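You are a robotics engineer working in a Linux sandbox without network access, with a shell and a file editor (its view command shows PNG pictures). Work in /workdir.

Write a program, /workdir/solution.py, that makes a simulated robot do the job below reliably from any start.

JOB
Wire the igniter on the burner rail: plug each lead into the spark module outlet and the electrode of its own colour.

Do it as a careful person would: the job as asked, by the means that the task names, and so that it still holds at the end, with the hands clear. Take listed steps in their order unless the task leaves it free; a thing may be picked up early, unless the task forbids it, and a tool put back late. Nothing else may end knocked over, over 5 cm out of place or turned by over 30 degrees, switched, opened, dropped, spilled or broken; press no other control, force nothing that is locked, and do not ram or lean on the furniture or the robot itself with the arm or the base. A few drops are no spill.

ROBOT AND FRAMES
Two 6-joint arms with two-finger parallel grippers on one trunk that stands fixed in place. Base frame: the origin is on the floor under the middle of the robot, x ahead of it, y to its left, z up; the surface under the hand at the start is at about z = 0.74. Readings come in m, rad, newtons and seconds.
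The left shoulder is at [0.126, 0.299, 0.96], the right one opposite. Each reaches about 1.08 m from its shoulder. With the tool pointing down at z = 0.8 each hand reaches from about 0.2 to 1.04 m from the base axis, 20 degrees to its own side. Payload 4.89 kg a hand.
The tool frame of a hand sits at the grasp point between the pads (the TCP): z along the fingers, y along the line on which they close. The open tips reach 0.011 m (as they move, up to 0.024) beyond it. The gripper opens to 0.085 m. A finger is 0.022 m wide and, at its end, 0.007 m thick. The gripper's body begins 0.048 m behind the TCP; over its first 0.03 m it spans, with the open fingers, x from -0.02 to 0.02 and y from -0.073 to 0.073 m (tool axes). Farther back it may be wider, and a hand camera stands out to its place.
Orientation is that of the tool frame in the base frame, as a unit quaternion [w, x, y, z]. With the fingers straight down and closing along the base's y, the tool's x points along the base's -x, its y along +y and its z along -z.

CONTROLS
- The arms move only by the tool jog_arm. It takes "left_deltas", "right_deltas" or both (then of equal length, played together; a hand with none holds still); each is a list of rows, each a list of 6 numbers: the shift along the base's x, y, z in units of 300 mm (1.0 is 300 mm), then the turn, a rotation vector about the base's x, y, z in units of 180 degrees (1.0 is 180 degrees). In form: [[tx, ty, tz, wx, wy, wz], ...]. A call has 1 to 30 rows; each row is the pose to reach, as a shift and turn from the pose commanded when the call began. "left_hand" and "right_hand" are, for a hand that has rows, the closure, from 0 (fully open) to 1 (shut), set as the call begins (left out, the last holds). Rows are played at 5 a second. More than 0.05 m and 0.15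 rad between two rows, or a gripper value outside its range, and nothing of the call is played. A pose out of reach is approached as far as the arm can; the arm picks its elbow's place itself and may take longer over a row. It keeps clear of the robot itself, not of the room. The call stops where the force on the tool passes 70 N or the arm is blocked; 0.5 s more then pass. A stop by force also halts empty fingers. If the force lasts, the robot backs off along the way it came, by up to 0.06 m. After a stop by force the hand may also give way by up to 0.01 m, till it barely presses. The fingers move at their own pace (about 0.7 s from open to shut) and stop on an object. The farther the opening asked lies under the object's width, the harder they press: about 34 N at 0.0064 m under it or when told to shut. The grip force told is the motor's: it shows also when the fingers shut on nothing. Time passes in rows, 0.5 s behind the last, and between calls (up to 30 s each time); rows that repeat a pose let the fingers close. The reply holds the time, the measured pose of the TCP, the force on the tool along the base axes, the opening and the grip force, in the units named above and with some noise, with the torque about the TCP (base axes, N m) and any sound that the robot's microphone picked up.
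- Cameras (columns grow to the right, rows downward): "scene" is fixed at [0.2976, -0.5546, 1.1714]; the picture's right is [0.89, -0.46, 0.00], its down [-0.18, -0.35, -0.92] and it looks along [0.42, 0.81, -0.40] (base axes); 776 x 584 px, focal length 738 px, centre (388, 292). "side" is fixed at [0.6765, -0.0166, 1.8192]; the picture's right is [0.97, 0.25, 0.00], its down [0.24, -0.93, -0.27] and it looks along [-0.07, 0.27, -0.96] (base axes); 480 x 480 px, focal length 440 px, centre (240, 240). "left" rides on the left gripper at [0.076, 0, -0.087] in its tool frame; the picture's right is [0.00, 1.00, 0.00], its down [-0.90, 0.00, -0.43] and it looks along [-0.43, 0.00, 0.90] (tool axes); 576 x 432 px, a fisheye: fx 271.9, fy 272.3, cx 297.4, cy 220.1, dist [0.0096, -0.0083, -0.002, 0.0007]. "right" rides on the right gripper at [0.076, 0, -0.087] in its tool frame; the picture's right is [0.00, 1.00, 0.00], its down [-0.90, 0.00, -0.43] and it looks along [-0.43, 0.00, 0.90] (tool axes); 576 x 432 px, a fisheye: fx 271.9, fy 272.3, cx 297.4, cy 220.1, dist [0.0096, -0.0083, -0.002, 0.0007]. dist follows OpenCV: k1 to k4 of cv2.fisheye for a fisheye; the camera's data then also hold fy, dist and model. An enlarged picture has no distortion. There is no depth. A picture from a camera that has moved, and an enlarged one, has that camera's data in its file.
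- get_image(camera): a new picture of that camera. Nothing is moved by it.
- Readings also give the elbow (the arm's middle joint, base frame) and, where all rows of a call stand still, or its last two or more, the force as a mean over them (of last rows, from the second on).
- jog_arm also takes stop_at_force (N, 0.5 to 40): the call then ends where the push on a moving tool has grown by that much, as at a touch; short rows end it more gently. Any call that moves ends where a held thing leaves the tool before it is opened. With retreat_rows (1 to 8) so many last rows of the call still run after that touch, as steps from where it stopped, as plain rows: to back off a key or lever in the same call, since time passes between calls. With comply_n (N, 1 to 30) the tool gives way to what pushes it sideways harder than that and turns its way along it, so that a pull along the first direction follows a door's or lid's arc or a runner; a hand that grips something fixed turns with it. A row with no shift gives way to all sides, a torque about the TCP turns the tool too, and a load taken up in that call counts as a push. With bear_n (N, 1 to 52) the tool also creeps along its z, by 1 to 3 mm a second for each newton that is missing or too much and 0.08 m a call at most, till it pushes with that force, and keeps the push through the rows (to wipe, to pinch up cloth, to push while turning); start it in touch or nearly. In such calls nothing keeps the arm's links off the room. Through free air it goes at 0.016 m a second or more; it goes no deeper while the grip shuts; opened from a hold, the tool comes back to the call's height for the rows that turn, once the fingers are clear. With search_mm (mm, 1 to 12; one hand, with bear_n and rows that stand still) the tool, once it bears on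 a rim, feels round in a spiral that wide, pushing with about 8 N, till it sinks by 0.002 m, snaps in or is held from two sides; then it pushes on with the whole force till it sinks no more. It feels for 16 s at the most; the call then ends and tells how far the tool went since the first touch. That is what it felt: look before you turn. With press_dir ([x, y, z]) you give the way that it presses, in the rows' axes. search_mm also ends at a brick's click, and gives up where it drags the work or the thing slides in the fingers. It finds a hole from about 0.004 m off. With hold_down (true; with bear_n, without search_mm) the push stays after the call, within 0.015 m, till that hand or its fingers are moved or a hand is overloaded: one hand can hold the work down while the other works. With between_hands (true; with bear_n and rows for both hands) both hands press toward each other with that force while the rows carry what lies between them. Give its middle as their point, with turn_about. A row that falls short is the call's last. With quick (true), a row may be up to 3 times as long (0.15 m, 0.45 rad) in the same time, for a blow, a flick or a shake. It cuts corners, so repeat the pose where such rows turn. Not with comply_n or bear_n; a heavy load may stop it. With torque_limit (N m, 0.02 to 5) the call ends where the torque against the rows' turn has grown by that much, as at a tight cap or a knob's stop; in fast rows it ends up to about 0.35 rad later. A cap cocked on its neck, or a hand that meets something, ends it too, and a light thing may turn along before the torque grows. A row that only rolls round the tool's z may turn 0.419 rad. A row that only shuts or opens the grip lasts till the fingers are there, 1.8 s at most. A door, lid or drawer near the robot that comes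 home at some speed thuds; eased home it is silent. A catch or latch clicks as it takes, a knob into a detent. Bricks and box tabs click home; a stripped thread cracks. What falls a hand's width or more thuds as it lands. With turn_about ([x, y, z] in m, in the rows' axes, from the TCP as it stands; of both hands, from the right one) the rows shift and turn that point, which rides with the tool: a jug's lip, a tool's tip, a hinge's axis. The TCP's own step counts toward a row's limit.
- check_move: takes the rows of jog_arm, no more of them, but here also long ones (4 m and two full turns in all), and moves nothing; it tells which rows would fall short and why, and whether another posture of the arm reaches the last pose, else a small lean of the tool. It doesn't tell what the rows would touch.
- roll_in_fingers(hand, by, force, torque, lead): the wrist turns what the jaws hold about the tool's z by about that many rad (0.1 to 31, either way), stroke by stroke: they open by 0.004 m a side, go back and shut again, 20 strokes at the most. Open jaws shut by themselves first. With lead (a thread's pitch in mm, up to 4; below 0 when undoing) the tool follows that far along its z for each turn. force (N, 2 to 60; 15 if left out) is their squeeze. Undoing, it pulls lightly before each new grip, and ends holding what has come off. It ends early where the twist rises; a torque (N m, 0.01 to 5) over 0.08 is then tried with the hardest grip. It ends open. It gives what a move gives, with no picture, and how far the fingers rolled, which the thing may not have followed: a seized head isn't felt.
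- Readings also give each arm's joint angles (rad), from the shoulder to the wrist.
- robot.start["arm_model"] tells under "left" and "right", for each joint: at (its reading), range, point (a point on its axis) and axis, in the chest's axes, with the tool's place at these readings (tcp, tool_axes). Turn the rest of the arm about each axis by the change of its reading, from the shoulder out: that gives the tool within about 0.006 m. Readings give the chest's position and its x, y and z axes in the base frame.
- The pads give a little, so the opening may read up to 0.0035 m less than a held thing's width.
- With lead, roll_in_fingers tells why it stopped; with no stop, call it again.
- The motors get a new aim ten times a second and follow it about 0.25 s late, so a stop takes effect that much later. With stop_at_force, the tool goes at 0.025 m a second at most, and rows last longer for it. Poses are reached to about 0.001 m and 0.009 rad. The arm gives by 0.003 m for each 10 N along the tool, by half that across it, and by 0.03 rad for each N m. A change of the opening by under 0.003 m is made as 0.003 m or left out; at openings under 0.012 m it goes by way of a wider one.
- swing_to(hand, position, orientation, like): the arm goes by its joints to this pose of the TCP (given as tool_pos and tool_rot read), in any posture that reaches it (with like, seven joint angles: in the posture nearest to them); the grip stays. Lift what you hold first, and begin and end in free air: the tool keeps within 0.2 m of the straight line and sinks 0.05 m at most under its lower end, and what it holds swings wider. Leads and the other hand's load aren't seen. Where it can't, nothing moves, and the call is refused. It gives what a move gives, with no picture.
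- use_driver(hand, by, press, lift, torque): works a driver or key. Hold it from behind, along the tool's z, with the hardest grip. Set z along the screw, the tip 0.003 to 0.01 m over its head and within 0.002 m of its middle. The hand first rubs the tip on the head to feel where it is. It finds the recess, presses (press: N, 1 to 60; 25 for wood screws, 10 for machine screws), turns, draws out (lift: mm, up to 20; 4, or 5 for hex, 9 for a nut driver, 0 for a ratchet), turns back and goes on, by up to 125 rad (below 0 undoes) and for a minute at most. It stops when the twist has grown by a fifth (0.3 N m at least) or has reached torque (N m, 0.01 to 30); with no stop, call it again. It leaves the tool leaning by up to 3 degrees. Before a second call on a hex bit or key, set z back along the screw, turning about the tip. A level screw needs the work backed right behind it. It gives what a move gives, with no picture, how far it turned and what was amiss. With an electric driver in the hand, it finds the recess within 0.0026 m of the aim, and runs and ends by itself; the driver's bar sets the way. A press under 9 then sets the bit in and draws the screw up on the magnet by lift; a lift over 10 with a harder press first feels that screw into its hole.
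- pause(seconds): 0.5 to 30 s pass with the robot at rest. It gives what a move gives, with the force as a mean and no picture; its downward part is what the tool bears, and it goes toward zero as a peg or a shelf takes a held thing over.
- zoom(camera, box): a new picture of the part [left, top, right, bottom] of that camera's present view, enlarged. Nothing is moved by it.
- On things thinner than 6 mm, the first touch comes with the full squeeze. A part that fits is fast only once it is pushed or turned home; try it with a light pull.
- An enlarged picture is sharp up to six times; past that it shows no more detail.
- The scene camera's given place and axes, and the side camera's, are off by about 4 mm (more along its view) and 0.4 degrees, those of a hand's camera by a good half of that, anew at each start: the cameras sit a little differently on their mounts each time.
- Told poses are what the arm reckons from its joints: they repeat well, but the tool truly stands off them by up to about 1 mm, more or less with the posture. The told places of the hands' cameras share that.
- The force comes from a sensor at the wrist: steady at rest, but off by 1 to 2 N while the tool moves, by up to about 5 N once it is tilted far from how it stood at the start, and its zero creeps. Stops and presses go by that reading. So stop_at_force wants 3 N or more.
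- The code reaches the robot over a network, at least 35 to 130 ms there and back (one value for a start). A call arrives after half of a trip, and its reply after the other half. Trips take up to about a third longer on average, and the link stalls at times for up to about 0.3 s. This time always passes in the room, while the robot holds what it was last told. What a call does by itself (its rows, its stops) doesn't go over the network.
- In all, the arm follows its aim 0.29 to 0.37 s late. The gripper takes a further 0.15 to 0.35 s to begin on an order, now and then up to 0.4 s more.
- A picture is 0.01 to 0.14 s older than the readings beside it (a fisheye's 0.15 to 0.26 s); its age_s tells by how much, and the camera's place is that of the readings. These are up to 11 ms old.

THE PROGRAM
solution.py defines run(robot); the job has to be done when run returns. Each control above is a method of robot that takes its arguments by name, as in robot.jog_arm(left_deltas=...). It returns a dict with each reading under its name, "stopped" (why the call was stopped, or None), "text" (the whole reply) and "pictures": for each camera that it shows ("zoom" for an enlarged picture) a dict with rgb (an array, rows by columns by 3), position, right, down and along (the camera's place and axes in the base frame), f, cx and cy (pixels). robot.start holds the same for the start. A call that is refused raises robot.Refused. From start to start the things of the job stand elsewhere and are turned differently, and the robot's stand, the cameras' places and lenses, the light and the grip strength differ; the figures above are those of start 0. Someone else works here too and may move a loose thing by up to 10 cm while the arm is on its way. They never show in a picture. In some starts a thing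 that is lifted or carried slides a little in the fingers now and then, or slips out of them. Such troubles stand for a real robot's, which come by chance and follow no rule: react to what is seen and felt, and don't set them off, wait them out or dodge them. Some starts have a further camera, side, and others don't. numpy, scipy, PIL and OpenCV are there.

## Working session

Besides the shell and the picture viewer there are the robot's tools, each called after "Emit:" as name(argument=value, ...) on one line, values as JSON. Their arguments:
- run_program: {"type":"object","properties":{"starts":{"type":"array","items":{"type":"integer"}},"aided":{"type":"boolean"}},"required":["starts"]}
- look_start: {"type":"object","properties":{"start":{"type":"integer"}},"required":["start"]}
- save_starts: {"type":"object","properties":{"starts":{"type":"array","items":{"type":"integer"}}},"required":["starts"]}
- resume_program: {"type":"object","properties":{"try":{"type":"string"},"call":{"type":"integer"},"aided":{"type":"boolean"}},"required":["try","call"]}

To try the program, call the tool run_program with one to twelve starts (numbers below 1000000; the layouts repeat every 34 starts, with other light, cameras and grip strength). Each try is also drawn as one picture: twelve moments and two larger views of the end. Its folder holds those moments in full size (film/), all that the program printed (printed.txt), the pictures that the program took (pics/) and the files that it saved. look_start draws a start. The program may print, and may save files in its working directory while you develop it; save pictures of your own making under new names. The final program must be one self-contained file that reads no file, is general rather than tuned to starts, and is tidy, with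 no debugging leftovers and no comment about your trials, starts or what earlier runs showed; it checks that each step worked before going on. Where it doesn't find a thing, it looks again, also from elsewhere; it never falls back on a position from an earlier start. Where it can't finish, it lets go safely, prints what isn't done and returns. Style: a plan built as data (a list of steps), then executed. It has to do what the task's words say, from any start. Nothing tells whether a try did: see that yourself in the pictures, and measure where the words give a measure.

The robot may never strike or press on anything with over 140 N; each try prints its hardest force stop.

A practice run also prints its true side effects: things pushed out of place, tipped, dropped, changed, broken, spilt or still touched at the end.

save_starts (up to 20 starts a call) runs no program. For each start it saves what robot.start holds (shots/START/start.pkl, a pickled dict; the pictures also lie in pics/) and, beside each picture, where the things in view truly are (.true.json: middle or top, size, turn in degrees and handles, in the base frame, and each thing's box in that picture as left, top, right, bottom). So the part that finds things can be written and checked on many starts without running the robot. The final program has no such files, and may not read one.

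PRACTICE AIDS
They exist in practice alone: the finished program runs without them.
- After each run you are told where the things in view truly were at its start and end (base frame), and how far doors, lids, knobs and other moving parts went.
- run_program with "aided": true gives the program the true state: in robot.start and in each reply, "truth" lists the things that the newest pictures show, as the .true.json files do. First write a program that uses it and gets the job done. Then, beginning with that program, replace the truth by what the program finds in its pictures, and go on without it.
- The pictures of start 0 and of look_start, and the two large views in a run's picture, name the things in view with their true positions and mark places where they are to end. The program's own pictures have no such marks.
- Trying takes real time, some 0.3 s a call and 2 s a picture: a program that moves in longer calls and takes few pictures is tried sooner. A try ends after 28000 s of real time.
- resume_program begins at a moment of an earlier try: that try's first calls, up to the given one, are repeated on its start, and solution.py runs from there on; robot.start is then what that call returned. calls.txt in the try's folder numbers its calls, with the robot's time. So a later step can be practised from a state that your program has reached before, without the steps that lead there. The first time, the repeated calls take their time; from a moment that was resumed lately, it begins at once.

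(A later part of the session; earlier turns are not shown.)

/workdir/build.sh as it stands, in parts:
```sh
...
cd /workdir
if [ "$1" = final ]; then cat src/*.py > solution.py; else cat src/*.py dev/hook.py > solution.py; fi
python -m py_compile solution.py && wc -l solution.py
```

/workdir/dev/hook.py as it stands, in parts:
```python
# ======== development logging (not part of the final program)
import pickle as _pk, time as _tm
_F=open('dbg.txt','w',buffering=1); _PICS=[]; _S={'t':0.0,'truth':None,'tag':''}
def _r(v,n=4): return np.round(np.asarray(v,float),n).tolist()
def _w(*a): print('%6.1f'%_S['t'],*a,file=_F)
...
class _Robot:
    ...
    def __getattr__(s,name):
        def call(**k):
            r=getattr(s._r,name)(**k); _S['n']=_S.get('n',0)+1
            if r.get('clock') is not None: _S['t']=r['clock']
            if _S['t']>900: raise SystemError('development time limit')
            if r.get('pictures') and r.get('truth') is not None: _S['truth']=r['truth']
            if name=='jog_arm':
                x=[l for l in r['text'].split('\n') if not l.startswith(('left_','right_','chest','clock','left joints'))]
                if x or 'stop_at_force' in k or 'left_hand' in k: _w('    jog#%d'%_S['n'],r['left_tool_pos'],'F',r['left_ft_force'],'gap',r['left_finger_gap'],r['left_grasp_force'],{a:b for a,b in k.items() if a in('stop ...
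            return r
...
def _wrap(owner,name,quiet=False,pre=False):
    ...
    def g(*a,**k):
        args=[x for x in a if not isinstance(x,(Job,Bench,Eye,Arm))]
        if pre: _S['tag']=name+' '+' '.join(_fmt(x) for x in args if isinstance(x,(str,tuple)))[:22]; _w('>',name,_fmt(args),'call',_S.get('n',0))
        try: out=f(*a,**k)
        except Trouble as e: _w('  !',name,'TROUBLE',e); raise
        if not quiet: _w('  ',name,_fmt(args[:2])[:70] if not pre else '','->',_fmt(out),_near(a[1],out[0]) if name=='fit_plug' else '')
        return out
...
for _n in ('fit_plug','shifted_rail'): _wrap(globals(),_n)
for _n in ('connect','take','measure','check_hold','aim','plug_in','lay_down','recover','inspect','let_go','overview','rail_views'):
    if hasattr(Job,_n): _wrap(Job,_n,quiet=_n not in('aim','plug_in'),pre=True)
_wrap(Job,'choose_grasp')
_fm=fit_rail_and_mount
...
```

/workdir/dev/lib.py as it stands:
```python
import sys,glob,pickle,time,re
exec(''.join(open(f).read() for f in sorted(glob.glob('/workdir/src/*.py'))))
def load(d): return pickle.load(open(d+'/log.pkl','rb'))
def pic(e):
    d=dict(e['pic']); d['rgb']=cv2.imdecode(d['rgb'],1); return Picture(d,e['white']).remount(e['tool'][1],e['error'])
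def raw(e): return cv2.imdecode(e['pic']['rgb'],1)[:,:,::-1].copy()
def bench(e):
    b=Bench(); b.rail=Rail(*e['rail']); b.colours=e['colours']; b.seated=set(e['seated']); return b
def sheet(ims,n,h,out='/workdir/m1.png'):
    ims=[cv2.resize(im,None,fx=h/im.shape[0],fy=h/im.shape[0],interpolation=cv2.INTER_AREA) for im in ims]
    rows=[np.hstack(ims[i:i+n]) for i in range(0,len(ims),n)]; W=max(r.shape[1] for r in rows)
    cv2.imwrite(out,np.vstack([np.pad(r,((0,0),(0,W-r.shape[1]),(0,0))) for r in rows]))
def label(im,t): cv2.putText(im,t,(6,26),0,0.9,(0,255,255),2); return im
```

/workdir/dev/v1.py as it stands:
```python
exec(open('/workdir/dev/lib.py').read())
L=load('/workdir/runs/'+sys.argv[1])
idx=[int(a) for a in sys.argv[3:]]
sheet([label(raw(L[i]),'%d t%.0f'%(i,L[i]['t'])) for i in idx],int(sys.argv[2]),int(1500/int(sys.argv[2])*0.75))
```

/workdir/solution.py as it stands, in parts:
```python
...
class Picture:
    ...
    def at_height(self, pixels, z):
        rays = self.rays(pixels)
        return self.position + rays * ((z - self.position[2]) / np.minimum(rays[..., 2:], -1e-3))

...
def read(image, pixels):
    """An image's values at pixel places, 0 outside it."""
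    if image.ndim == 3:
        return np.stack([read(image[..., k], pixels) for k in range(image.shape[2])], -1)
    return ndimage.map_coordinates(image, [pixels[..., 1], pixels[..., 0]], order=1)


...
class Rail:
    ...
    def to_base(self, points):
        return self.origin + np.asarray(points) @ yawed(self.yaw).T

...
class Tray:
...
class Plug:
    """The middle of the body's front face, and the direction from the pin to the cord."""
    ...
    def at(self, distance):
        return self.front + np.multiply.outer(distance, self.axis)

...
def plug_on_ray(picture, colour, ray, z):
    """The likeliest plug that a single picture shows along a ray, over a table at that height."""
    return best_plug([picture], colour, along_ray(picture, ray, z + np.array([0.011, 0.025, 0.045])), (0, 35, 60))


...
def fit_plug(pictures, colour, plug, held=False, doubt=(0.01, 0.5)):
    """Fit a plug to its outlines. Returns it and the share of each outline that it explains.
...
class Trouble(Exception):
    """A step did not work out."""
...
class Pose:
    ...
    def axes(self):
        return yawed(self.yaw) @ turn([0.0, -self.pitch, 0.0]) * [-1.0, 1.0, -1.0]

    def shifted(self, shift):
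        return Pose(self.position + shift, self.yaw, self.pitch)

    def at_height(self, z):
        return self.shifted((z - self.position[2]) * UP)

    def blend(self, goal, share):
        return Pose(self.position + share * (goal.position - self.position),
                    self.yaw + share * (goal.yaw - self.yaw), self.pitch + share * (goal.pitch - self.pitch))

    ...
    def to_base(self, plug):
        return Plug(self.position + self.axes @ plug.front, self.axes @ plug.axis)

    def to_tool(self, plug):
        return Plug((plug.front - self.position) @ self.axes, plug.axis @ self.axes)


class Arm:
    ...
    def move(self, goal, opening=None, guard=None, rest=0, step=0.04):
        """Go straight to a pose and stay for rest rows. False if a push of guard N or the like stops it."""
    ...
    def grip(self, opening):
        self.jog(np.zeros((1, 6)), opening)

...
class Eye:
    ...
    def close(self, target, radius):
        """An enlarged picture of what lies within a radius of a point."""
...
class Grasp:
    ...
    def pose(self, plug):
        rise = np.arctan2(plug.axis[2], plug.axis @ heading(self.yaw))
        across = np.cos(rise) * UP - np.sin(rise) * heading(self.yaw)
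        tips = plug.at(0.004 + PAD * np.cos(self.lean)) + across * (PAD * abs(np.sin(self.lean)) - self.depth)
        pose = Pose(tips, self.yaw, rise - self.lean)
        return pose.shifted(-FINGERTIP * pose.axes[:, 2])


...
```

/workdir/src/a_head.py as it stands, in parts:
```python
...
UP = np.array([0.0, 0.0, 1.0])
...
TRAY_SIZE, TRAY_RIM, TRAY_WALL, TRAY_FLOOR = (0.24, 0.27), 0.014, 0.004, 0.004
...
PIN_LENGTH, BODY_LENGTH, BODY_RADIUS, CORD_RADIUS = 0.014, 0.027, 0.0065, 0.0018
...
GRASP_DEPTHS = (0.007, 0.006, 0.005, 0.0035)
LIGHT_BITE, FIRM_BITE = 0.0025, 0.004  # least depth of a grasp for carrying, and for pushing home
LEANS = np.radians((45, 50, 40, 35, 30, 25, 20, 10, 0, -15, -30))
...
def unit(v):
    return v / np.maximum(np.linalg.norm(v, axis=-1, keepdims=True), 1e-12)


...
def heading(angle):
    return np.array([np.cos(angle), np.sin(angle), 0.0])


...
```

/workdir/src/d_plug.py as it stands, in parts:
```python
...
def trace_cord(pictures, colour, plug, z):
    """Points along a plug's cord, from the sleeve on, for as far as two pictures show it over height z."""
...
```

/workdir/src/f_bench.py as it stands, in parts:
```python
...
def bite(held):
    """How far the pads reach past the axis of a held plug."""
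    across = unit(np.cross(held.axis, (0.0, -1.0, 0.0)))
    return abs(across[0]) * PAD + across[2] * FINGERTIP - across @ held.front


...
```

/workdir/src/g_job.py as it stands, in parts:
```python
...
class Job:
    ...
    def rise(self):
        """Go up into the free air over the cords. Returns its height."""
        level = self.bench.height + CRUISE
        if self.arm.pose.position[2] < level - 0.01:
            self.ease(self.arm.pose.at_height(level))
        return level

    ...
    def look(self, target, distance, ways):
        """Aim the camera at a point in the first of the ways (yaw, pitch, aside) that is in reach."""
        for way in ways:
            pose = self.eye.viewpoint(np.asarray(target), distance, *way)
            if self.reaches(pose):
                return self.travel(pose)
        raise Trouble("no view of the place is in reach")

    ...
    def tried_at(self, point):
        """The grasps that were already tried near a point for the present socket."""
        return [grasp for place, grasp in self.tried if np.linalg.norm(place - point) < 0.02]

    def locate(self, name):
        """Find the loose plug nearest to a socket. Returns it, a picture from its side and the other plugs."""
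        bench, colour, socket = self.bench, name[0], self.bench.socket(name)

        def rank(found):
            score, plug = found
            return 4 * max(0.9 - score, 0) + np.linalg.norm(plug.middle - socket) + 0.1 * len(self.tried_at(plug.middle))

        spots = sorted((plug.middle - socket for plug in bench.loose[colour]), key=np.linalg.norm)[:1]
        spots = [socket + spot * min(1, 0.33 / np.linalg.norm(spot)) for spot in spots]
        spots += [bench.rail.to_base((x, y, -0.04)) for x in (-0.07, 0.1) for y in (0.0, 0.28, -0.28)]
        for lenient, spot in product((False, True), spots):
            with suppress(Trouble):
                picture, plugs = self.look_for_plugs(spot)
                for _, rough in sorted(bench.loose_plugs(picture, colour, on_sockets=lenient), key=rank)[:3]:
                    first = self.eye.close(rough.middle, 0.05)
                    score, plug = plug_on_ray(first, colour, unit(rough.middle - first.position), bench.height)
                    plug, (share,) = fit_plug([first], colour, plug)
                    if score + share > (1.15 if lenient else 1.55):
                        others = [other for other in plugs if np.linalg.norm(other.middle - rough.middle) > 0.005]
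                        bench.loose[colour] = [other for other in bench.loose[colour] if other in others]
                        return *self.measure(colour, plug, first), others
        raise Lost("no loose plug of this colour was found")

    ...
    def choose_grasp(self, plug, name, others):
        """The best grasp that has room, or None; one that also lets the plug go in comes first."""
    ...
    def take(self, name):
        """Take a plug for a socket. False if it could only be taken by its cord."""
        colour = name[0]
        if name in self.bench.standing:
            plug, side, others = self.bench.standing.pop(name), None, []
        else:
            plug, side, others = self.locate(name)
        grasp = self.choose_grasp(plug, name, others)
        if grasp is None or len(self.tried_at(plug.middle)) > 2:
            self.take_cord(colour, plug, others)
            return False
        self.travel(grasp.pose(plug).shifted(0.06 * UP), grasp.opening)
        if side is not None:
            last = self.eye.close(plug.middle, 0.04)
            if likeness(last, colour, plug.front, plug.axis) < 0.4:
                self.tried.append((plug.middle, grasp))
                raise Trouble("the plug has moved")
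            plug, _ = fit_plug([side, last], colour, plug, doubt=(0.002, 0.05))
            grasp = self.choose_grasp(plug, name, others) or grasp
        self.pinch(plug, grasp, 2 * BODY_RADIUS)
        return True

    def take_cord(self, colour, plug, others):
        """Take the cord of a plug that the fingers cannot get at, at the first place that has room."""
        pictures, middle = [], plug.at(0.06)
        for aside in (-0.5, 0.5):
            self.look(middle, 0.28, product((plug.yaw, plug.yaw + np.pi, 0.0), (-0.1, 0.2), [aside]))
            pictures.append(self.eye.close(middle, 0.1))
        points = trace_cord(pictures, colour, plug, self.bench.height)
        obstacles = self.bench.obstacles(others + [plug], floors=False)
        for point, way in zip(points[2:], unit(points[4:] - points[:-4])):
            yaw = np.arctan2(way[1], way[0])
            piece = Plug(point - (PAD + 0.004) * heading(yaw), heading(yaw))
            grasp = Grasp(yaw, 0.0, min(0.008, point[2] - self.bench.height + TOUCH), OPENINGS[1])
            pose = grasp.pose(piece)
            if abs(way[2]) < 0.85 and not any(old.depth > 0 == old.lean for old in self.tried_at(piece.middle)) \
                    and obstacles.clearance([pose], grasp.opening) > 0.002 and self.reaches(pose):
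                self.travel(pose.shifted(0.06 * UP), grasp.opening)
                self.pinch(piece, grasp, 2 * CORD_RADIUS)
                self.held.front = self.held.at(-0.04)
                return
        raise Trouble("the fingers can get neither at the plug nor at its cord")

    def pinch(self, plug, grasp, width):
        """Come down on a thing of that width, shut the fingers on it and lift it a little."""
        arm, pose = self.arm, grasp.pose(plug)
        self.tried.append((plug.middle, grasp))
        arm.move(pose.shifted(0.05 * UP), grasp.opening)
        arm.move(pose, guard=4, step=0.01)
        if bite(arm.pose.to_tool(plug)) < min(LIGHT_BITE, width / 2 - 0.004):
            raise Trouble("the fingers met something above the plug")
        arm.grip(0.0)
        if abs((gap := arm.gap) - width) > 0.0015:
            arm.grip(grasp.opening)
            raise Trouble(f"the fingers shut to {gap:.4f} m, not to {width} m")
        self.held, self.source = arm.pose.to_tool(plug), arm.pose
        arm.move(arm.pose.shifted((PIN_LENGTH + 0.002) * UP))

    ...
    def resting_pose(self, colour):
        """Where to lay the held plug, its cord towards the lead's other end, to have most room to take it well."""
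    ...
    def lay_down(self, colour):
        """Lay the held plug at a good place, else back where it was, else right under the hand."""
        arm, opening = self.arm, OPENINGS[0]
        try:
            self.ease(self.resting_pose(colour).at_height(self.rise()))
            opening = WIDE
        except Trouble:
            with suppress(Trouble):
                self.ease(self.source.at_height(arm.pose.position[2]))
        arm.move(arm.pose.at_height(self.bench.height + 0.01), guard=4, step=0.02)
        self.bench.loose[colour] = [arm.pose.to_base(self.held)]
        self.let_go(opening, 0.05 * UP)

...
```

```bash
cd /workdir; python - <<'E'
def sub(f,a,b):
    s=open(f).read(); assert s.count(a)==1,(f,a,s.count(a)); open(f,'w').write(s.replace(a,b))
f='src/g_job.py'
sub(f,'self.ease(self.source.at_height(arm.pose.position[2]))','self.ease(self.source.at_height(self.rise()))')
sub(f,'''                        bench.loose[colour] = [other for other in bench.loose[colour] if other in others]
''','')
sub(f,'''        self.pinch(plug, grasp, 2 * BODY_RADIUS)
''','''        self.pinch(plug, grasp, 2 * BODY_RADIUS)
        self.bench.loose[colour] = [other for other in self.bench.loose[colour] if other in others]
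''')
sub(f,'''not any(old.depth > 0 == old.lean for old in self.tried_at(piece.middle))''','not self.tried_at(piece.middle)')
sub(f,'min(LIGHT_BITE, width / 2 - 0.004)','width / 2 - 0.004')
sub('src/a_head.py','LIGHT_BITE, FIRM_BITE = 0.0025, 0.004  # least depth of a grasp for carrying, and for pushing home','FIRM_BITE = 0.004  # least depth of a grasp that can push a plug home')
sub(f,'''        pictures, middle = [], plug.at(0.06)
        for aside in (-0.5, 0.5):
            self.look(middle, 0.28, product((plug.yaw, plug.yaw + np.pi, 0.0), (-0.1, 0.2), [aside]))
            pictures.append(self.eye.close(middle, 0.1))
''','''        pictures = []
        for aside in (-0.5, 0.5):
            self.look(plug.middle + 0.08 * heading(plug.yaw), 0.28, product((plug.yaw, 0.0), (-0.1, 0.2), [aside]))
            pictures.append(self.eye.close(plug.at(0.06), 0.1))
''')
sub(f,'''                self.held.front = self.held.at(-0.04)
''','''                self.held.front = self.held.at(-0.04)
                self.bench.loose[colour] = []
''')
f='dev/hook.py'
sub(f,"_S['t']>900","_S['t']>_CAP")
sub(f,"import pickle as _pk, time as _tm\n","import pickle as _pk, time as _tm\n_CAP=1000; _DEV={}\n")
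sub(f,"'recover','inspect',","'recover','review','take_cord','pinch',")
sub(f,"_wrap(Job,'choose_grasp')","""_wrap(Job,'choose_grasp'); _wrap(Job,'resting_pose'); _wrap(globals(),'height_in_socket'); _wrap(globals(),'trace_cord')
_ch=Job.check_hold
def _check(self,c):
    h=self.held; _ch(self,c); g=self.held
    _w('   hold bite %.1f -> %.1f lean %.0f -> %.0f along %.1f'%(1000*bite(h),1000*bite(g),np.degrees(np.arctan2(-h.axis[2],-h.axis[0])),np.degrees(np.arctan2(-g.axis[2],-g.axis[0])),1000*(g.front-h.front)@h.axis))
Job.check_hold=_check
_cg=Job.choose_grasp
def _choose(self,plug,name,others):
    if name in _DEV.get('cord',()) and not self.tried: return None
    return _cg(self,plug,name,others)
Job.choose_grasp=_choose
_ca=Job.carry; _RNG=[None]
def _carry(self,goal):
    if _RNG[0] is None: _RNG[0]=np.random.default_rng(int(self.robot.start['pictures']['left']['rgb'].sum())%100000)
    if _RNG[0].random()<_DEV.get('drop',0):
        ease=self.ease; n=[0]; k=_RNG[0].choice([2,3,3]); share=_RNG[0].random()
        def e2(g,**kw):
            n[0]+=1
            if n[0]==k:
                ease(self.arm.pose.blend(g,share)); _w('  ! DEV DROP'); self.arm.grip(0.04); self.arm.move(self.arm.pose.shifted(0.04*UP-0.03*self.arm.pose.axes[:,2])); self.arm.grip(0.0); raise Trouble('dev drop')
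            ease(g,**kw)
        self.ease=e2
        try: _ca(self,goal)
        finally: del self.ease
    else: _ca(self,goal)
Job.carry=_carry""")
E
cat > dev/sum.sh <<'E'
#!/bin/sh
# usage: sum.sh run t0 t1
awk -v a=${2:-0} -v b=${3:-9999} '$1>=a && $1<=b' runs/$1/dbg.txt | grep -E "> (connect|lay_down|recover|review|take_cord)|TROUBLE|DEV|choose_grasp|resting_pose|STOP|heard|hold bite|fit_plug \[\[pic[0-9]+, pic[0-9]+\]|${4:-XXXX}" | sed -E 's/fit_plug \[\[(pic[0-9]+).* -> /fit \1 /; s/choose_grasp .* -> //; s/: it sank and bears again.*//; s/\(left hand\)//' | cut -c1-190
E
cat > dev/brief.py <<'E'
import sys,re,glob,pickle,numpy as np
for d in sorted(glob.glob('/workdir/runs/%s_start*'%sys.argv[1])):
    T=open(d+'/dbg.txt').read().split('\n'); out=[]
    for l in T:
        t=l[:7].strip().split('.')[0]
        m=re.search(r'> connect \[(\w)\w+, (\w)',l)
        if m: out.append('\n   %s-%s@%s'%(m[1],m[2],t) if 0 else '| %s%s@%s'%(m[1],m[2],t))
        m=re.search(r'! (take|plug_in|lay_down|recover|review) TROUBLE (.{0,38})',l)
        if m: out.append('[%s %s]'%(t,m[2]))
        for k,v in (('> lay_down','LAY'),('> take_cord','CORD'),('> review','REV'),('DEV DROP','DROP'),('heard: thud','thud'),('heard: pop','pop'),("'bear_n': 34",'p34')):
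            if k in l: out.append(v+(t if v in('LAY','CORD','DROP','thud','pop') else ''))
        if 'bear_n' in l: out.append('ok' if 'snap' in l else 'nosnap')
    print(d.split('/')[-1],' '.join(out),'END',T[-2][:7])
    try:
        L=pickle.load(open(d+'/log.pkl','rb')); last={}
        for i,e in enumerate(L):
            for t in e['truth']:
                if 'tray' in t['name'] or 'rail' in t['name']:
                    v=np.r_[t['centre'],t['yaw']/500]
                    if t['name'] in last and np.abs(v-last[t['name']]).max()>0.008: print('      moved',i,round(e['t']),t['name'],((v-last[t['name']])*[1000,1000,1000,500]).round())
                    if t['name'] not in last or np.abs(v-last[t['name']]).max()>0.008: last[t['name']]=v
    except Exception as e: print(e)
E
./build.sh; python -m pyflakes solution.py 2>/dev/null | head; cat > dev/t_rest.py <<'E'
exec(open('/workdir/dev/lib.py').read())
L=load('/workdir/runs/010_start11')
class R: start=pickle.load(open('/workdir/shots/11/start.pkl','rb'))
j=Job(R); j.bench=b=bench(L[52]); b.table=np.array([[0.4052,-0.224],[1.02,0.988]])
b.trays=[Tray(np.array([0.7505,0.0655,0.7396]),np.radians(13),np.array(TRAY_SIZE)),Tray(np.array([0.7267,0.7468,0.7396]),np.radians(13),np.array(TRAY_SIZE))]
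plug=Plug(np.zeros(3),np.array([np.cos(np.radians(92))*np.cos(.07),np.sin(np.radians(92))*np.cos(.07),np.sin(.07)])); plug.front=np.array([0.6932,0.1877,0.7566])-0.011*plug.axis
t=time.time(); g=j.choose_grasp(plug,('green','electrode'),[]); print(g,time.time()-t)
j.held=g.pose(plug).to_tool(plug); j.source=g.pose(plug)
t=time.time(); p=j.resting_pose('green'); print(p,p.to_base(j.held),time.time()-t)
print(j.choose_grasp(p.to_base(j.held),('green','electrode'),[]))
for i,k,c in ((50,51,'green'),(69,70,'green'),(65,66,'green')):
    P=[pic(L[i]),pic(L[k])]; s,pl=plug_on_ray(P[1],c,unit(min([t['centre'] for t in L[k]['truth'] if t['name']==c+' plug'],key=lambda x:x[2])-P[1].position),b.height); pl,_=fit_plug(P,c,pl)
    t=time.time(); print(trace_cord(P,c,pl,b.height).round(4),time.time()-t)
E
ls shots | head -40 | tr '\n' ' '; python dev/t_rest.py
```

```text
1339 solution.py
0 1 10 11 12 13 14 15 16 17 18 19 2 20 21 22 23 24 25 26 27 28 29 3 30 31 32 33 4 5 6 7 8 9 Grasp(yaw=np.float64(1.6057029118347832), lean=np.float64(0.5235987755982988), depth=0.007, opening=0.03) 0.16231489181518555
Pose(position=array([0.68177765, 0.67328025, 0.7691556 ]), yaw=np.float64(-1.839065780732033), pitch=np.float64(-0.5235987755982987)) Plug(front=array([0.68850397, 0.69774885, 0.7501308 ]), axis=array([-2.65063188e-01, -9.64231044e-01,  6.29482353e-17])) 0.09100031852722168
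Grasp(yaw=np.float64(-1.839065780732033), lean=np.float64(0.7853981633974483), depth=0.007, opening=0.03)
[[0.6924 0.2126 0.7582]
 [0.6934 0.2185 0.7585]
 [0.6938 0.2245 0.7591]
 [0.694  0.2304 0.76  ]
 [0.6945 0.2364 0.7602]
 [0.6951 0.2423 0.7612]
 [0.6955 0.2479 0.7633]
 [0.6949 0.2538 0.7624]] 0.03200364112854004
[[0.6547 0.2218 0.7541]
 [0.66   0.2235 0.7564]
 [0.6654 0.2259 0.7566]
 [0.6702 0.2296 0.7572]
 [0.6738 0.2341 0.7588]
 [0.6769 0.239  0.7602]
 [0.6793 0.2438 0.7629]
 [0.681  0.2495 0.7622]
 [0.6824 0.2541 0.7585]] 0.034379005432128906
[[0.6791 0.3128 0.7876]
 [0.6841 0.3117 0.7906]
 [0.6894 0.3112 0.7934]
 [0.6946 0.3118 0.7963]
 [0.6992 0.3138 0.7996]
 [0.7029 0.3167 0.8034]
 [0.7064 0.32   0.8069]
 [0.7092 0.3232 0.8111]
 [0.7092 0.3257 0.8166]] 0.038158416748046875
```

Emit:
run_program(starts=[36,45,39,41,48,52,57,65], aided=true)

```text
start 36: the program ran to its end; ended at 891 s after 496 calls; force stops 0; side effects: none; picture: runs/011_start36/film.png
truly, at the start (base frame, m): yellow igniter lead middle [0.8, 0.795, 0.746]; yellow plug middle [0.692, 0.777, 0.75], turned -68.0 degrees; yellow plug middle [0.71, 0.732, 0.75], turned -68.0 degrees; blue igniter lead middle [0.843, 0.687, 0.746]; blue plug middle [0.736, 0.669, 0.75], turned -68.0 degrees; blue plug middle [0.754, 0.625, 0.75], turned -68.0 degrees; red igniter lead middle [0.771, 0.104, 0.746]; red plug middle [0.663, 0.115, 0.75], turned -84.0 degrees; red plug middle [0.668, 0.068, 0.75], turned -84.0 degrees; green igniter lead middle [0.784, -0.012, 0.746]; green plug middle [0.676, 0.0, 0.75], turned -84.0 degrees; green plug middle [0.681, -0.048, 0.75], turned -84.0 degrees; second lead tray middle [0.745, 0.042, 0.747], turned -84.0 degrees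; burner rail middle [0.687, 0.377, 0.766], turned -91.0 degrees
truly, at the end (base frame, m): yellow igniter lead middle [0.694, 0.425, 0.789]; yellow plug middle [0.717, 0.592, 0.753], turned 163.0 degrees; yellow plug middle [0.621, 0.328, 0.803], turned -92.0 degrees; blue igniter lead middle [0.697, 0.337, 0.819]; blue plug middle [0.692, 0.263, 0.803], turned -63.0 degrees; blue plug middle [0.621, 0.361, 0.803], turned -92.0 degrees; red igniter lead middle [0.705, 0.431, 0.825]; red plug middle [0.622, 0.395, 0.803], turned -91.0 degrees; red plug middle [0.696, 0.491, 0.803], turned -83.0 degrees; green igniter lead middle [0.714, 0.403, 0.861]; green plug middle [0.623, 0.429, 0.803], turned -94.0 degrees; green plug middle [0.693, 0.339, 0.803], turned -120.0 degrees; burner rail middle [0.687, 0.377, 0.766], turned -91.0 degrees
yellow electrode: the fingers can get neither at the plug nor at its cord
yellow electrode: the fingers can get neither at the plug nor at its cord
yellow electrode: the fingers can get neither at the plug nor at its cord
yellow electrode: the fingers can get neither at the plug nor at its cord
yellow electrode: the fingers can get neither at the plug nor at its cord
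yellow electrode: the fingers can get neither at the plug nor at its cord
yellow electrode: the fingers can get neither at the plug nor at its cord
yellow electrode: the fingers can get neither at the plug nor at its cord
yellow electrode: the fingers can get neither at the plug nor at its cord
yellow electrode: the fingers can get neither at the plug nor at its cord
yellow electrode: the fingers can get neither at the plug nor at its cord
yellow electrode: the fingers can get neither at the plug nor at its cord
yellow electrode: the fingers can get neither at the plug nor at its cord
yellow electrode: the fingers can get neither at the plug nor at its cord
yellow electrode: the fingers can get neither at the plug nor at its cord
yellow electrode: the fingers can get neither at the plug nor at its cord
yellow electrode: the fingers can get neither at the plug nor at its cord
yellow electrode: the fingers can get neither at the plug nor at its cord
yellow electrode: the fingers can get neither at the plug nor at its cord
yellow electrode: the fingers can get neither at the plug nor at its cord
yellow electrode: the fingers can get neither at the plug nor at its cord
yellow electrode: the fingers can get neither at the plug nor at its cord
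yellow electrode: the fingers can get neither at the plug nor at its cord
yellow electrode: the fingers can get neither at the plug nor at its cord
yellow electrode: the fingers can get neither at the plug nor at its cord
yellow electrode: the fingers can get neither at the plug nor at its cord
yellow electrode: the fingers can get neither at the plug nor at its cord
yellow electrode: the fingers can get neither at the plug nor at its cord
Not plugged in: yellow electrode

start 45: the program ran to its end; ended at 599 s after 278 calls; force stops 0; side effects: none; picture: runs/011_start45/film.png
truly, at the start (base frame, m): yellow igniter lead middle [0.742, 0.81, 0.746]; yellow plug middle [0.633, 0.808, 0.75], turned -77.0 degrees; yellow plug middle [0.644, 0.762, 0.75], turned -77.0 degrees; blue igniter lead middle [0.768, 0.697, 0.746]; blue plug middle [0.659, 0.695, 0.75], turned -77.0 degrees; blue plug middle [0.67, 0.649, 0.75], turned -77.0 degrees; red igniter lead middle [0.771, 0.129, 0.746]; red plug middle [0.662, 0.128, 0.75], turned -77.0 degrees; red plug middle [0.673, 0.081, 0.75], turned -77.0 degrees; green igniter lead middle [0.797, 0.015, 0.746]; green plug middle [0.688, 0.015, 0.75], turned -77.0 degrees; green plug middle [0.699, -0.032, 0.75], turned -77.0 degrees; burner rail middle [0.683, 0.396, 0.766], turned -95.0 degrees; first lead tray middle [0.723, 0.746, 0.747], turned -77.0 degrees
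truly, at the end (base frame, m): yellow igniter lead middle [0.707, 0.373, 0.817]; yellow plug middle [0.693, 0.434, 0.803], turned -135.0 degrees; yellow plug middle [0.613, 0.351, 0.803], turned -84.0 degrees; blue igniter lead middle [0.689, 0.34, 0.814]; blue plug middle [0.679, 0.282, 0.803], turned -138.0 degrees; blue plug middle [0.616, 0.385, 0.803], turned -103.0 degrees; red igniter lead middle [0.705, 0.44, 0.828]; red plug middle [0.619, 0.419, 0.803], turned -89.0 degrees; red plug middle [0.7, 0.509, 0.803], turned -81.0 degrees; green igniter lead middle [0.709, 0.396, 0.832]; green plug middle [0.622, 0.453, 0.803], turned -96.0 degrees; green plug middle [0.686, 0.358, 0.803], turned 165.0 degrees; burner rail middle [0.683, 0.396, 0.766], turned -95.0 degrees
green electrode: the fingers met something above the plug
green electrode: the fingers met something above the plug
All four leads are plugged in at both ends.

start 39: the program ran to its end; ended at 465 s after 233 calls; force stops 0; side effects: none; picture: runs/011_start39/film.png
truly, at the start (base frame, m): yellow igniter lead middle [0.743, 0.746, 0.746]; yellow plug middle [0.637, 0.772, 0.75], turned -91.0 degrees; yellow plug middle [0.636, 0.724, 0.75], turned -91.0 degrees; blue igniter lead middle [0.741, 0.63, 0.746]; blue plug middle [0.635, 0.656, 0.75], turned -91.0 degrees; blue plug middle [0.634, 0.608, 0.75], turned -91.0 degrees; red igniter lead middle [0.744, 0.123, 0.746]; red plug middle [0.638, 0.15, 0.75], turned -92.0 degrees; red plug middle [0.636, 0.102, 0.75], turned -92.0 degrees; green igniter lead middle [0.74, 0.007, 0.746]; green plug middle [0.634, 0.034, 0.75], turned -92.0 degrees; green plug middle [0.633, -0.014, 0.75], turned -92.0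 degrees; second lead tray middle [0.709, 0.066, 0.747], turned -92.0 degrees; first lead tray middle [0.709, 0.689, 0.747], turned -91.0 degrees
truly, at the end (base frame, m): yellow igniter lead middle [0.724, 0.34, 0.826]; yellow plug middle [0.706, 0.414, 0.803], turned -136.0 degrees; yellow plug middle [0.632, 0.327, 0.803], turned -96.0 degrees; blue igniter lead middle [0.704, 0.306, 0.809]; blue plug middle [0.703, 0.262, 0.803], turned -139.0 degrees; blue plug middle [0.633, 0.361, 0.803], turned -93.0 degrees; red igniter lead middle [0.716, 0.416, 0.84]; red plug middle [0.634, 0.395, 0.803], turned -89.0 degrees; red plug middle [0.708, 0.49, 0.803], turned -67.0 degrees; green igniter lead middle [0.722, 0.406, 0.866]; green plug middle [0.635, 0.429, 0.803], turned -92.0 degrees; green plug middle [0.705, 0.338, 0.803], turned -102.0 degrees; burner rail middle [0.699, 0.376, 0.766], turned -91.0 degrees
All four leads are plugged in at both ends.

start 41: the program ran to its end; ended at 471 s after 234 calls; force stops 0; side effects: none; picture: runs/011_start41/film.png
truly, at the start (base frame, m): yellow igniter lead middle [0.791, 0.721, 0.746]; yellow plug middle [0.687, 0.756, 0.75], turned -96.0 degrees; yellow plug middle [0.682, 0.708, 0.75], turned -96.0 degrees; blue igniter lead middle [0.778, 0.605, 0.746]; blue plug middle [0.675, 0.64, 0.75], turned -96.0 degrees; blue plug middle [0.67, 0.593, 0.75], turned -96.0 degrees; red igniter lead middle [0.782, 0.083, 0.746]; red plug middle [0.675, 0.101, 0.75], turned -87.0 degrees; red plug middle [0.677, 0.054, 0.75], turned -87.0 degrees; green igniter lead middle [0.788, -0.033, 0.746]; green plug middle [0.68, -0.014, 0.75], turned -87.0 degrees; green plug middle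 [0.683, -0.062, 0.75], turned -87.0 degrees; second lead tray middle [0.753, 0.023, 0.747], turned -87.0 degrees; burner rail middle [0.718, 0.342, 0.766], turned -80.0 degrees; first lead tray middle [0.752, 0.666, 0.747], turned -96.0 degrees
truly, at the end (base frame, m): yellow igniter lead middle [0.749, 0.317, 0.818]; yellow plug middle [0.718, 0.381, 0.803], turned -90.0 degrees; yellow plug middle [0.662, 0.281, 0.803], turned -74.0 degrees; blue igniter lead middle [0.725, 0.24, 0.807]; blue plug middle [0.744, 0.231, 0.803], turned -103.0 degrees; blue plug middle [0.657, 0.315, 0.803], turned -91.0 degrees; red igniter lead middle [0.728, 0.387, 0.839]; red plug middle [0.651, 0.348, 0.803], turned -77.0 degrees; red plug middle [0.705, 0.456, 0.803], turned -31.0 degrees; green igniter lead middle [0.735, 0.377, 0.863]; green plug middle [0.645, 0.381, 0.803], turned -89.0 degrees; green plug middle [0.731, 0.306, 0.803], turned -76.0 degrees; burner rail middle [0.718, 0.342, 0.766], turned -80.0 degrees
All four leads are plugged in at both ends.

start 48: the program ran to its end; ended at 569 s after 264 calls; force stops 0; side effects: none; picture: runs/011_start48/film.png
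truly, at the start (base frame, m): yellow igniter lead middle [0.826, 0.763, 0.746]; yellow plug middle [0.724, 0.801, 0.75], turned -98.0 degrees; yellow plug middle [0.717, 0.753, 0.75], turned -98.0 degrees; blue igniter lead middle [0.81, 0.648, 0.746]; blue plug middle [0.708, 0.686, 0.75], turned -98.0 degrees; blue plug middle [0.701, 0.638, 0.75], turned -98.0 degrees; red igniter lead middle [0.762, 0.122, 0.746]; red plug middle [0.653, 0.112, 0.75], turned -72.0 degrees; red plug middle [0.668, 0.067, 0.75], turned -72.0 degrees; green igniter lead middle [0.797, 0.011, 0.746]; green plug middle [0.689, 0.002, 0.75], turned -72.0 degrees; green plug middle [0.703, -0.044, 0.75], turned -72.0 degrees; second lead tray middle [0.749, 0.057, 0.747], turned -72.0 degrees
truly, at the end (base frame, m): yellow igniter lead middle [0.692, 0.361, 0.818]; yellow plug middle [0.681, 0.431, 0.803], turned -106.0 degrees; yellow plug middle [0.602, 0.348, 0.803], turned -100.0 degrees; blue igniter lead middle [0.639, 0.292, 0.808]; blue plug middle [0.67, 0.28, 0.803], turned -117.0 degrees; blue plug middle [0.605, 0.382, 0.803], turned -106.0 degrees; red igniter lead middle [0.693, 0.435, 0.83]; red plug middle [0.608, 0.416, 0.803], turned -99.0 degrees; red plug middle [0.687, 0.507, 0.803], turned -90.0 degrees; green igniter lead middle [0.7, 0.423, 0.836]; green plug middle [0.61, 0.45, 0.803], turned -100.0 degrees; green plug middle [0.675, 0.355, 0.803], turned -135.0 degrees; burner rail middle [0.671, 0.394, 0.766], turned -94.0 degrees
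All four leads are plugged in at both ends.

start 52: the program ran to its end; ended at 568 s after 269 calls; force stops 0; side effects: none; picture: runs/011_start52/film.png
truly, at the start (base frame, m): yellow igniter lead middle [0.733, 0.758, 0.746]; yellow plug middle [0.631, 0.798, 0.75], turned -98.0 degrees; yellow plug middle [0.624, 0.75, 0.75], turned -98.0 degrees; blue igniter lead middle [0.716, 0.644, 0.746]; blue plug middle [0.615, 0.683, 0.75], turned -98.0 degrees; blue plug middle [0.608, 0.635, 0.75], turned -98.0 degrees; red igniter lead middle [0.755, 0.087, 0.746]; red plug middle [0.65, 0.117, 0.75], turned -93.0 degrees; red plug middle [0.648, 0.069, 0.75], turned -93.0 degrees; green igniter lead middle [0.748, -0.029, 0.746]; green plug middle [0.643, 0.001, 0.75], turned -93.0 degrees; green plug middle [0.641, -0.047, 0.75], turned -93.0 degrees; second lead tray middle [0.719, 0.03, 0.747], turned -93.0 degrees; burner rail middle [0.69, 0.384, 0.766], turned -91.0 degrees; first lead tray middle [0.693, 0.706, 0.747], turned -98.0 degrees
truly, at the end (base frame, m): yellow igniter lead middle [0.718, 0.351, 0.823]; yellow plug middle [0.698, 0.421, 0.803], turned -124.0 degrees; yellow plug middle [0.625, 0.333, 0.803], turned -90.0 degrees; blue igniter lead middle [0.697, 0.313, 0.809]; blue plug middle [0.696, 0.269, 0.803], turned -137.0 degrees; blue plug middle [0.625, 0.367, 0.803], turned -95.0 degrees; red igniter lead middle [0.708, 0.425, 0.837]; red plug middle [0.626, 0.401, 0.803], turned -87.0 degrees; red plug middle [0.698, 0.497, 0.803], turned -60.0 degrees; green igniter lead middle [0.713, 0.409, 0.852]; green plug middle [0.626, 0.435, 0.803], turned -136.0 degrees; green plug middle [0.697,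 0.345, 0.803], turned -79.0 degrees; burner rail middle [0.69, 0.384, 0.766], turned -91.0 degrees
All four leads are plugged in at both ends.

start 57: the program ran to its end; ended at 12 s after 4 calls; force stops 0; side effects: none; picture: runs/011_start57/film.png
truly, at the start (base frame, m): yellow igniter lead middle [0.736, 0.76, 0.746]; yellow plug middle [0.627, 0.757, 0.75], turned -76.0 degrees; yellow plug middle [0.639, 0.711, 0.75], turned -76.0 degrees; blue igniter lead middle [0.764, 0.648, 0.746]; blue plug middle [0.655, 0.645, 0.75], turned -76.0 degrees; blue plug middle [0.667, 0.598, 0.75], turned -76.0 degrees; red igniter lead middle [0.772, 0.053, 0.746]; red plug middle [0.663, 0.047, 0.75], turned -75.0 degrees; red plug middle [0.675, 0.001, 0.75], turned -75.0 degrees; green igniter lead middle [0.802, -0.059, 0.746]; green plug middle [0.693, -0.064, 0.75], turned -75.0 degrees; green plug middle [0.706, -0.111, 0.75], turned -75.0 degrees; second lead tray middle [0.756, -0.012, 0.747], turned -75.0 degrees; burner rail middle [0.73, 0.339, 0.766], turned -85.0 degrees
truly, at the end (base frame, m): yellow igniter lead middle [0.736, 0.76, 0.746]; yellow plug middle [0.627, 0.757, 0.75], turned -76.0 degrees; yellow plug middle [0.639, 0.711, 0.75], turned -76.0 degrees; blue igniter lead middle [0.764, 0.648, 0.746]; blue plug middle [0.655, 0.645, 0.75], turned -76.0 degrees; blue plug middle [0.667, 0.598, 0.75], turned -76.0 degrees; red igniter lead middle [0.772, 0.053, 0.746]; red plug middle [0.663, 0.047, 0.75], turned -75.0 degrees; red plug middle [0.675, 0.001, 0.75], turned -75.0 degrees; green igniter lead middle [0.802, -0.059, 0.746]; green plug middle [0.693, -0.064, 0.75], turned -75.0 degrees; green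 plug middle [0.706, -0.111, 0.75], turned -75.0 degrees; burner rail middle [0.73, 0.339, 0.766], turned -85.0 degrees
Stopped early: the burner rail was not found
Not plugged in: red outlet, red electrode, green outlet, green electrode, blue outlet, blue electrode, yellow outlet, yellow electrode

start 65: the program ran to its end; ended at 501 s after 237 calls; force stops 0; side effects: none; picture: runs/011_start65/film.png
truly, at the start (base frame, m): yellow igniter lead middle [0.718, 0.703, 0.746]; yellow plug middle [0.61, 0.717, 0.75], turned -85.0 degrees; yellow plug middle [0.614, 0.669, 0.75], turned -85.0 degrees; blue igniter lead middle [0.728, 0.587, 0.746]; blue plug middle [0.62, 0.601, 0.75], turned -85.0 degrees; blue plug middle [0.625, 0.554, 0.75], turned -85.0 degrees; red igniter lead middle [0.76, -0.008, 0.746]; red plug middle [0.66, 0.036, 0.75], turned -101.0 degrees; red plug middle [0.651, -0.011, 0.75], turned -101.0 degrees; green igniter lead middle [0.737, -0.121, 0.746]; green plug middle [0.638, -0.077, 0.75], turned -101.0 degrees; green plug middle [0.628, -0.125, 0.75], turned -101.0 degrees; first lead tray middle [0.691, 0.642, 0.747], turned -85.0 degrees; burner rail middle [0.682, 0.288, 0.766], turned -87.0 degrees; second lead tray middle [0.717, -0.058, 0.747], turned -101.0 degrees
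truly, at the end (base frame, m): yellow igniter lead middle [0.709, 0.259, 0.816]; yellow plug middle [0.687, 0.327, 0.803], turned -114.0 degrees; yellow plug middle [0.62, 0.233, 0.803], turned -95.0 degrees; blue igniter lead middle [0.694, 0.211, 0.809]; blue plug middle [0.696, 0.175, 0.803], turned -109.0 degrees; blue plug middle [0.618, 0.267, 0.803], turned -85.0 degrees; red igniter lead middle [0.697, 0.331, 0.836]; red plug middle [0.616, 0.301, 0.803], turned -87.0 degrees; red plug middle [0.682, 0.402, 0.803], turned -56.0 degrees; green igniter lead middle [0.705, 0.322, 0.861]; green plug middle [0.614, 0.335, 0.803], turned -92.0 degrees; green plug middle [0.692, 0.251, 0.803], turned -76.0 degrees; burner rail middle [0.682, 0.288, 0.766], turned -87.0 degrees
All four leads are plugged in at both ends.
```

```bash
cd /workdir; python dev/brief.py 011 | cut -c1-900; cat runs/011_start57/dbg.txt | cut -c1-250; dev/sum.sh 011_start36 190 240 "trace_cord"; python dev/v1.py 011_start57 1 0
```

```text
011_start36 | bo@31 ok | be@80 CORD92 LAY106 ok | yo@187 ok | ye@244 CORD256 [261 the fingers can get neither at the plu] CORD269 [274 the fingers can get neither at the plu] CORD283 [288 the fingers can get neither at the plu] CORD296 [301 the fingers can get neither at the plu] CORD309 [314 the fingers can get neither at the plu] CORD322 [327 the fingers can get neither at the plu] CORD335 [340 the fingers can get neither at the plu] | ro@340 ok | re@393 ok | go@447 ok | ge@504 ok REV | ye@571 CORD579 [584 the fingers can get neither at the plu] CORD593 [598 the fingers can get neither at the plu] CORD607 [612 the fingers can get neither at the plu] CORD620 [626 the fingers can get neither at the plu] CORD634 [640 the fingers can get neither at the plu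] CORD648 [653 the fingers can get neither at the plu] CORD662 [667 the fingers can get neither at the plu] REV | ye@681 CORD688 [694 th
011_start39 | bo@33 ok | be@81 ok | yo@134 ok | ye@191 ok | ro@240 ok | re@290 ok | go@343 ok | ge@400 ok REV END  465.2 
011_start41 | bo@30 ok | be@79 ok | yo@135 ok | ye@193 ok | ro@243 ok | re@293 ok | go@348 ok | ge@405 ok REV END  470.7 
011_start45 | bo@33 ok | be@85 ok | yo@142 ok | ye@203 ok | ro@252 ok | re@306 ok | go@362 ok | ge@420 [440 the fingers met something above the pl] [462 the fingers met something above the pl] LAY487 ok REV END  599.3 
011_start48 | bo@34 ok | be@84 ok | yo@140 ok | ye@199 ok | ro@253 ok | re@308 ok | go@366 ok | ge@426 LAY461 ok REV END  569.2 
011_start52 | bo@33 ok | be@86 ok | yo@141 ok | ye@201 ok | ro@251 ok | re@303 ok | go@358 LAY402 nosnap p34 ok | ge@502 ok REV END  567.7 
011_start57  END   11.6 
011_start65 | bo@38 ok | be@90 ok | yo@148 ok | ye@209 ok | ro@261 ok | re@315 ok | go@374 ok | ge@430 ok REV END  500.8 
   3.2     jog#1 [0.4702, 0.4481, 1.0994] F [-0.4, -0.1, -0.3] gap 0.0852 0.0 {} right joints allow a turn about the tool's z of: [3.491, -2.443]
   3.2    find_rail [7.737, Rail([0.7253, 0.3255, 0.7925] 4.6)]
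   3.2    find_rail [6.727, Rail([0.7269, 0.3348, 0.7925] 5.2)]
   3.2    find_rail [5.000, Rail([0.7312, 0.3396, 0.7925] 4.1)]
   3.2    find_rail [8.000, Rail([0.7321, 0.3357, 0.7925] 4.8)]
   3.2 > overview [[0.7321, 0.3357, 0.7925], 0.400] call 1
   7.8    find_rail [3.626, Rail([0.7482, 0.3407, 0.7925] -175.5)]
   7.8 > overview [[0.700, 0.300, 0.792], 0.400] call 3
   7.8   ! overview TROUBLE no view of the place is in reach
   7.8 > overview [[0.700, 0.550, 0.792], 0.400] call 3
   7.8   ! overview TROUBLE no view of the place is in reach
   7.8 > overview [[0.700, 0.050, 0.792], 0.400] call 3
   7.8   ! overview TROUBLE no view of the place is in reach
   7.8 > overview [[0.550, 0.300, 0.792], 0.400] call 3
   7.8   ! overview TROUBLE no view of the place is in reach
   7.8 > overview [[0.550, 0.550, 0.792], 0.400] call 3
   7.8   ! overview TROUBLE no view of the place is in reach
   7.8 > overview [[0.550, 0.050, 0.792], 0.400] call 3
   7.8   ! overview TROUBLE no view of the place is in reach
  11.6 END table [[0.524, -0.244], [1.024, 0.116]] trays [] order ['red', 'green', 'blue', 'yellow'] sockets {}
 195.8    fit pic25 [Plug(c=[0.7079, 0.7304, 0.7511] yaw=22 rise=0.2), [0.7845, 1.0]] ERR [-2.1, -1.6, 1.1] rise_true 0
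 195.8    Grasp(yaw=22 lean=30 d=0.0070 o=0.030) 
 200.3    fit pic26 [Plug(c=[0.7076, 0.7311, 0.7525] yaw=22 rise=0.2), [1.0, 0.8364]] ERR [-2.4, -0.9, 2.5] rise_true 0
 200.3    Grasp(yaw=22 lean=30 d=0.0070 o=0.030) 
 230.4    hold bite 7.0 -> 6.6 lean 30 -> 30 along 2.5
```

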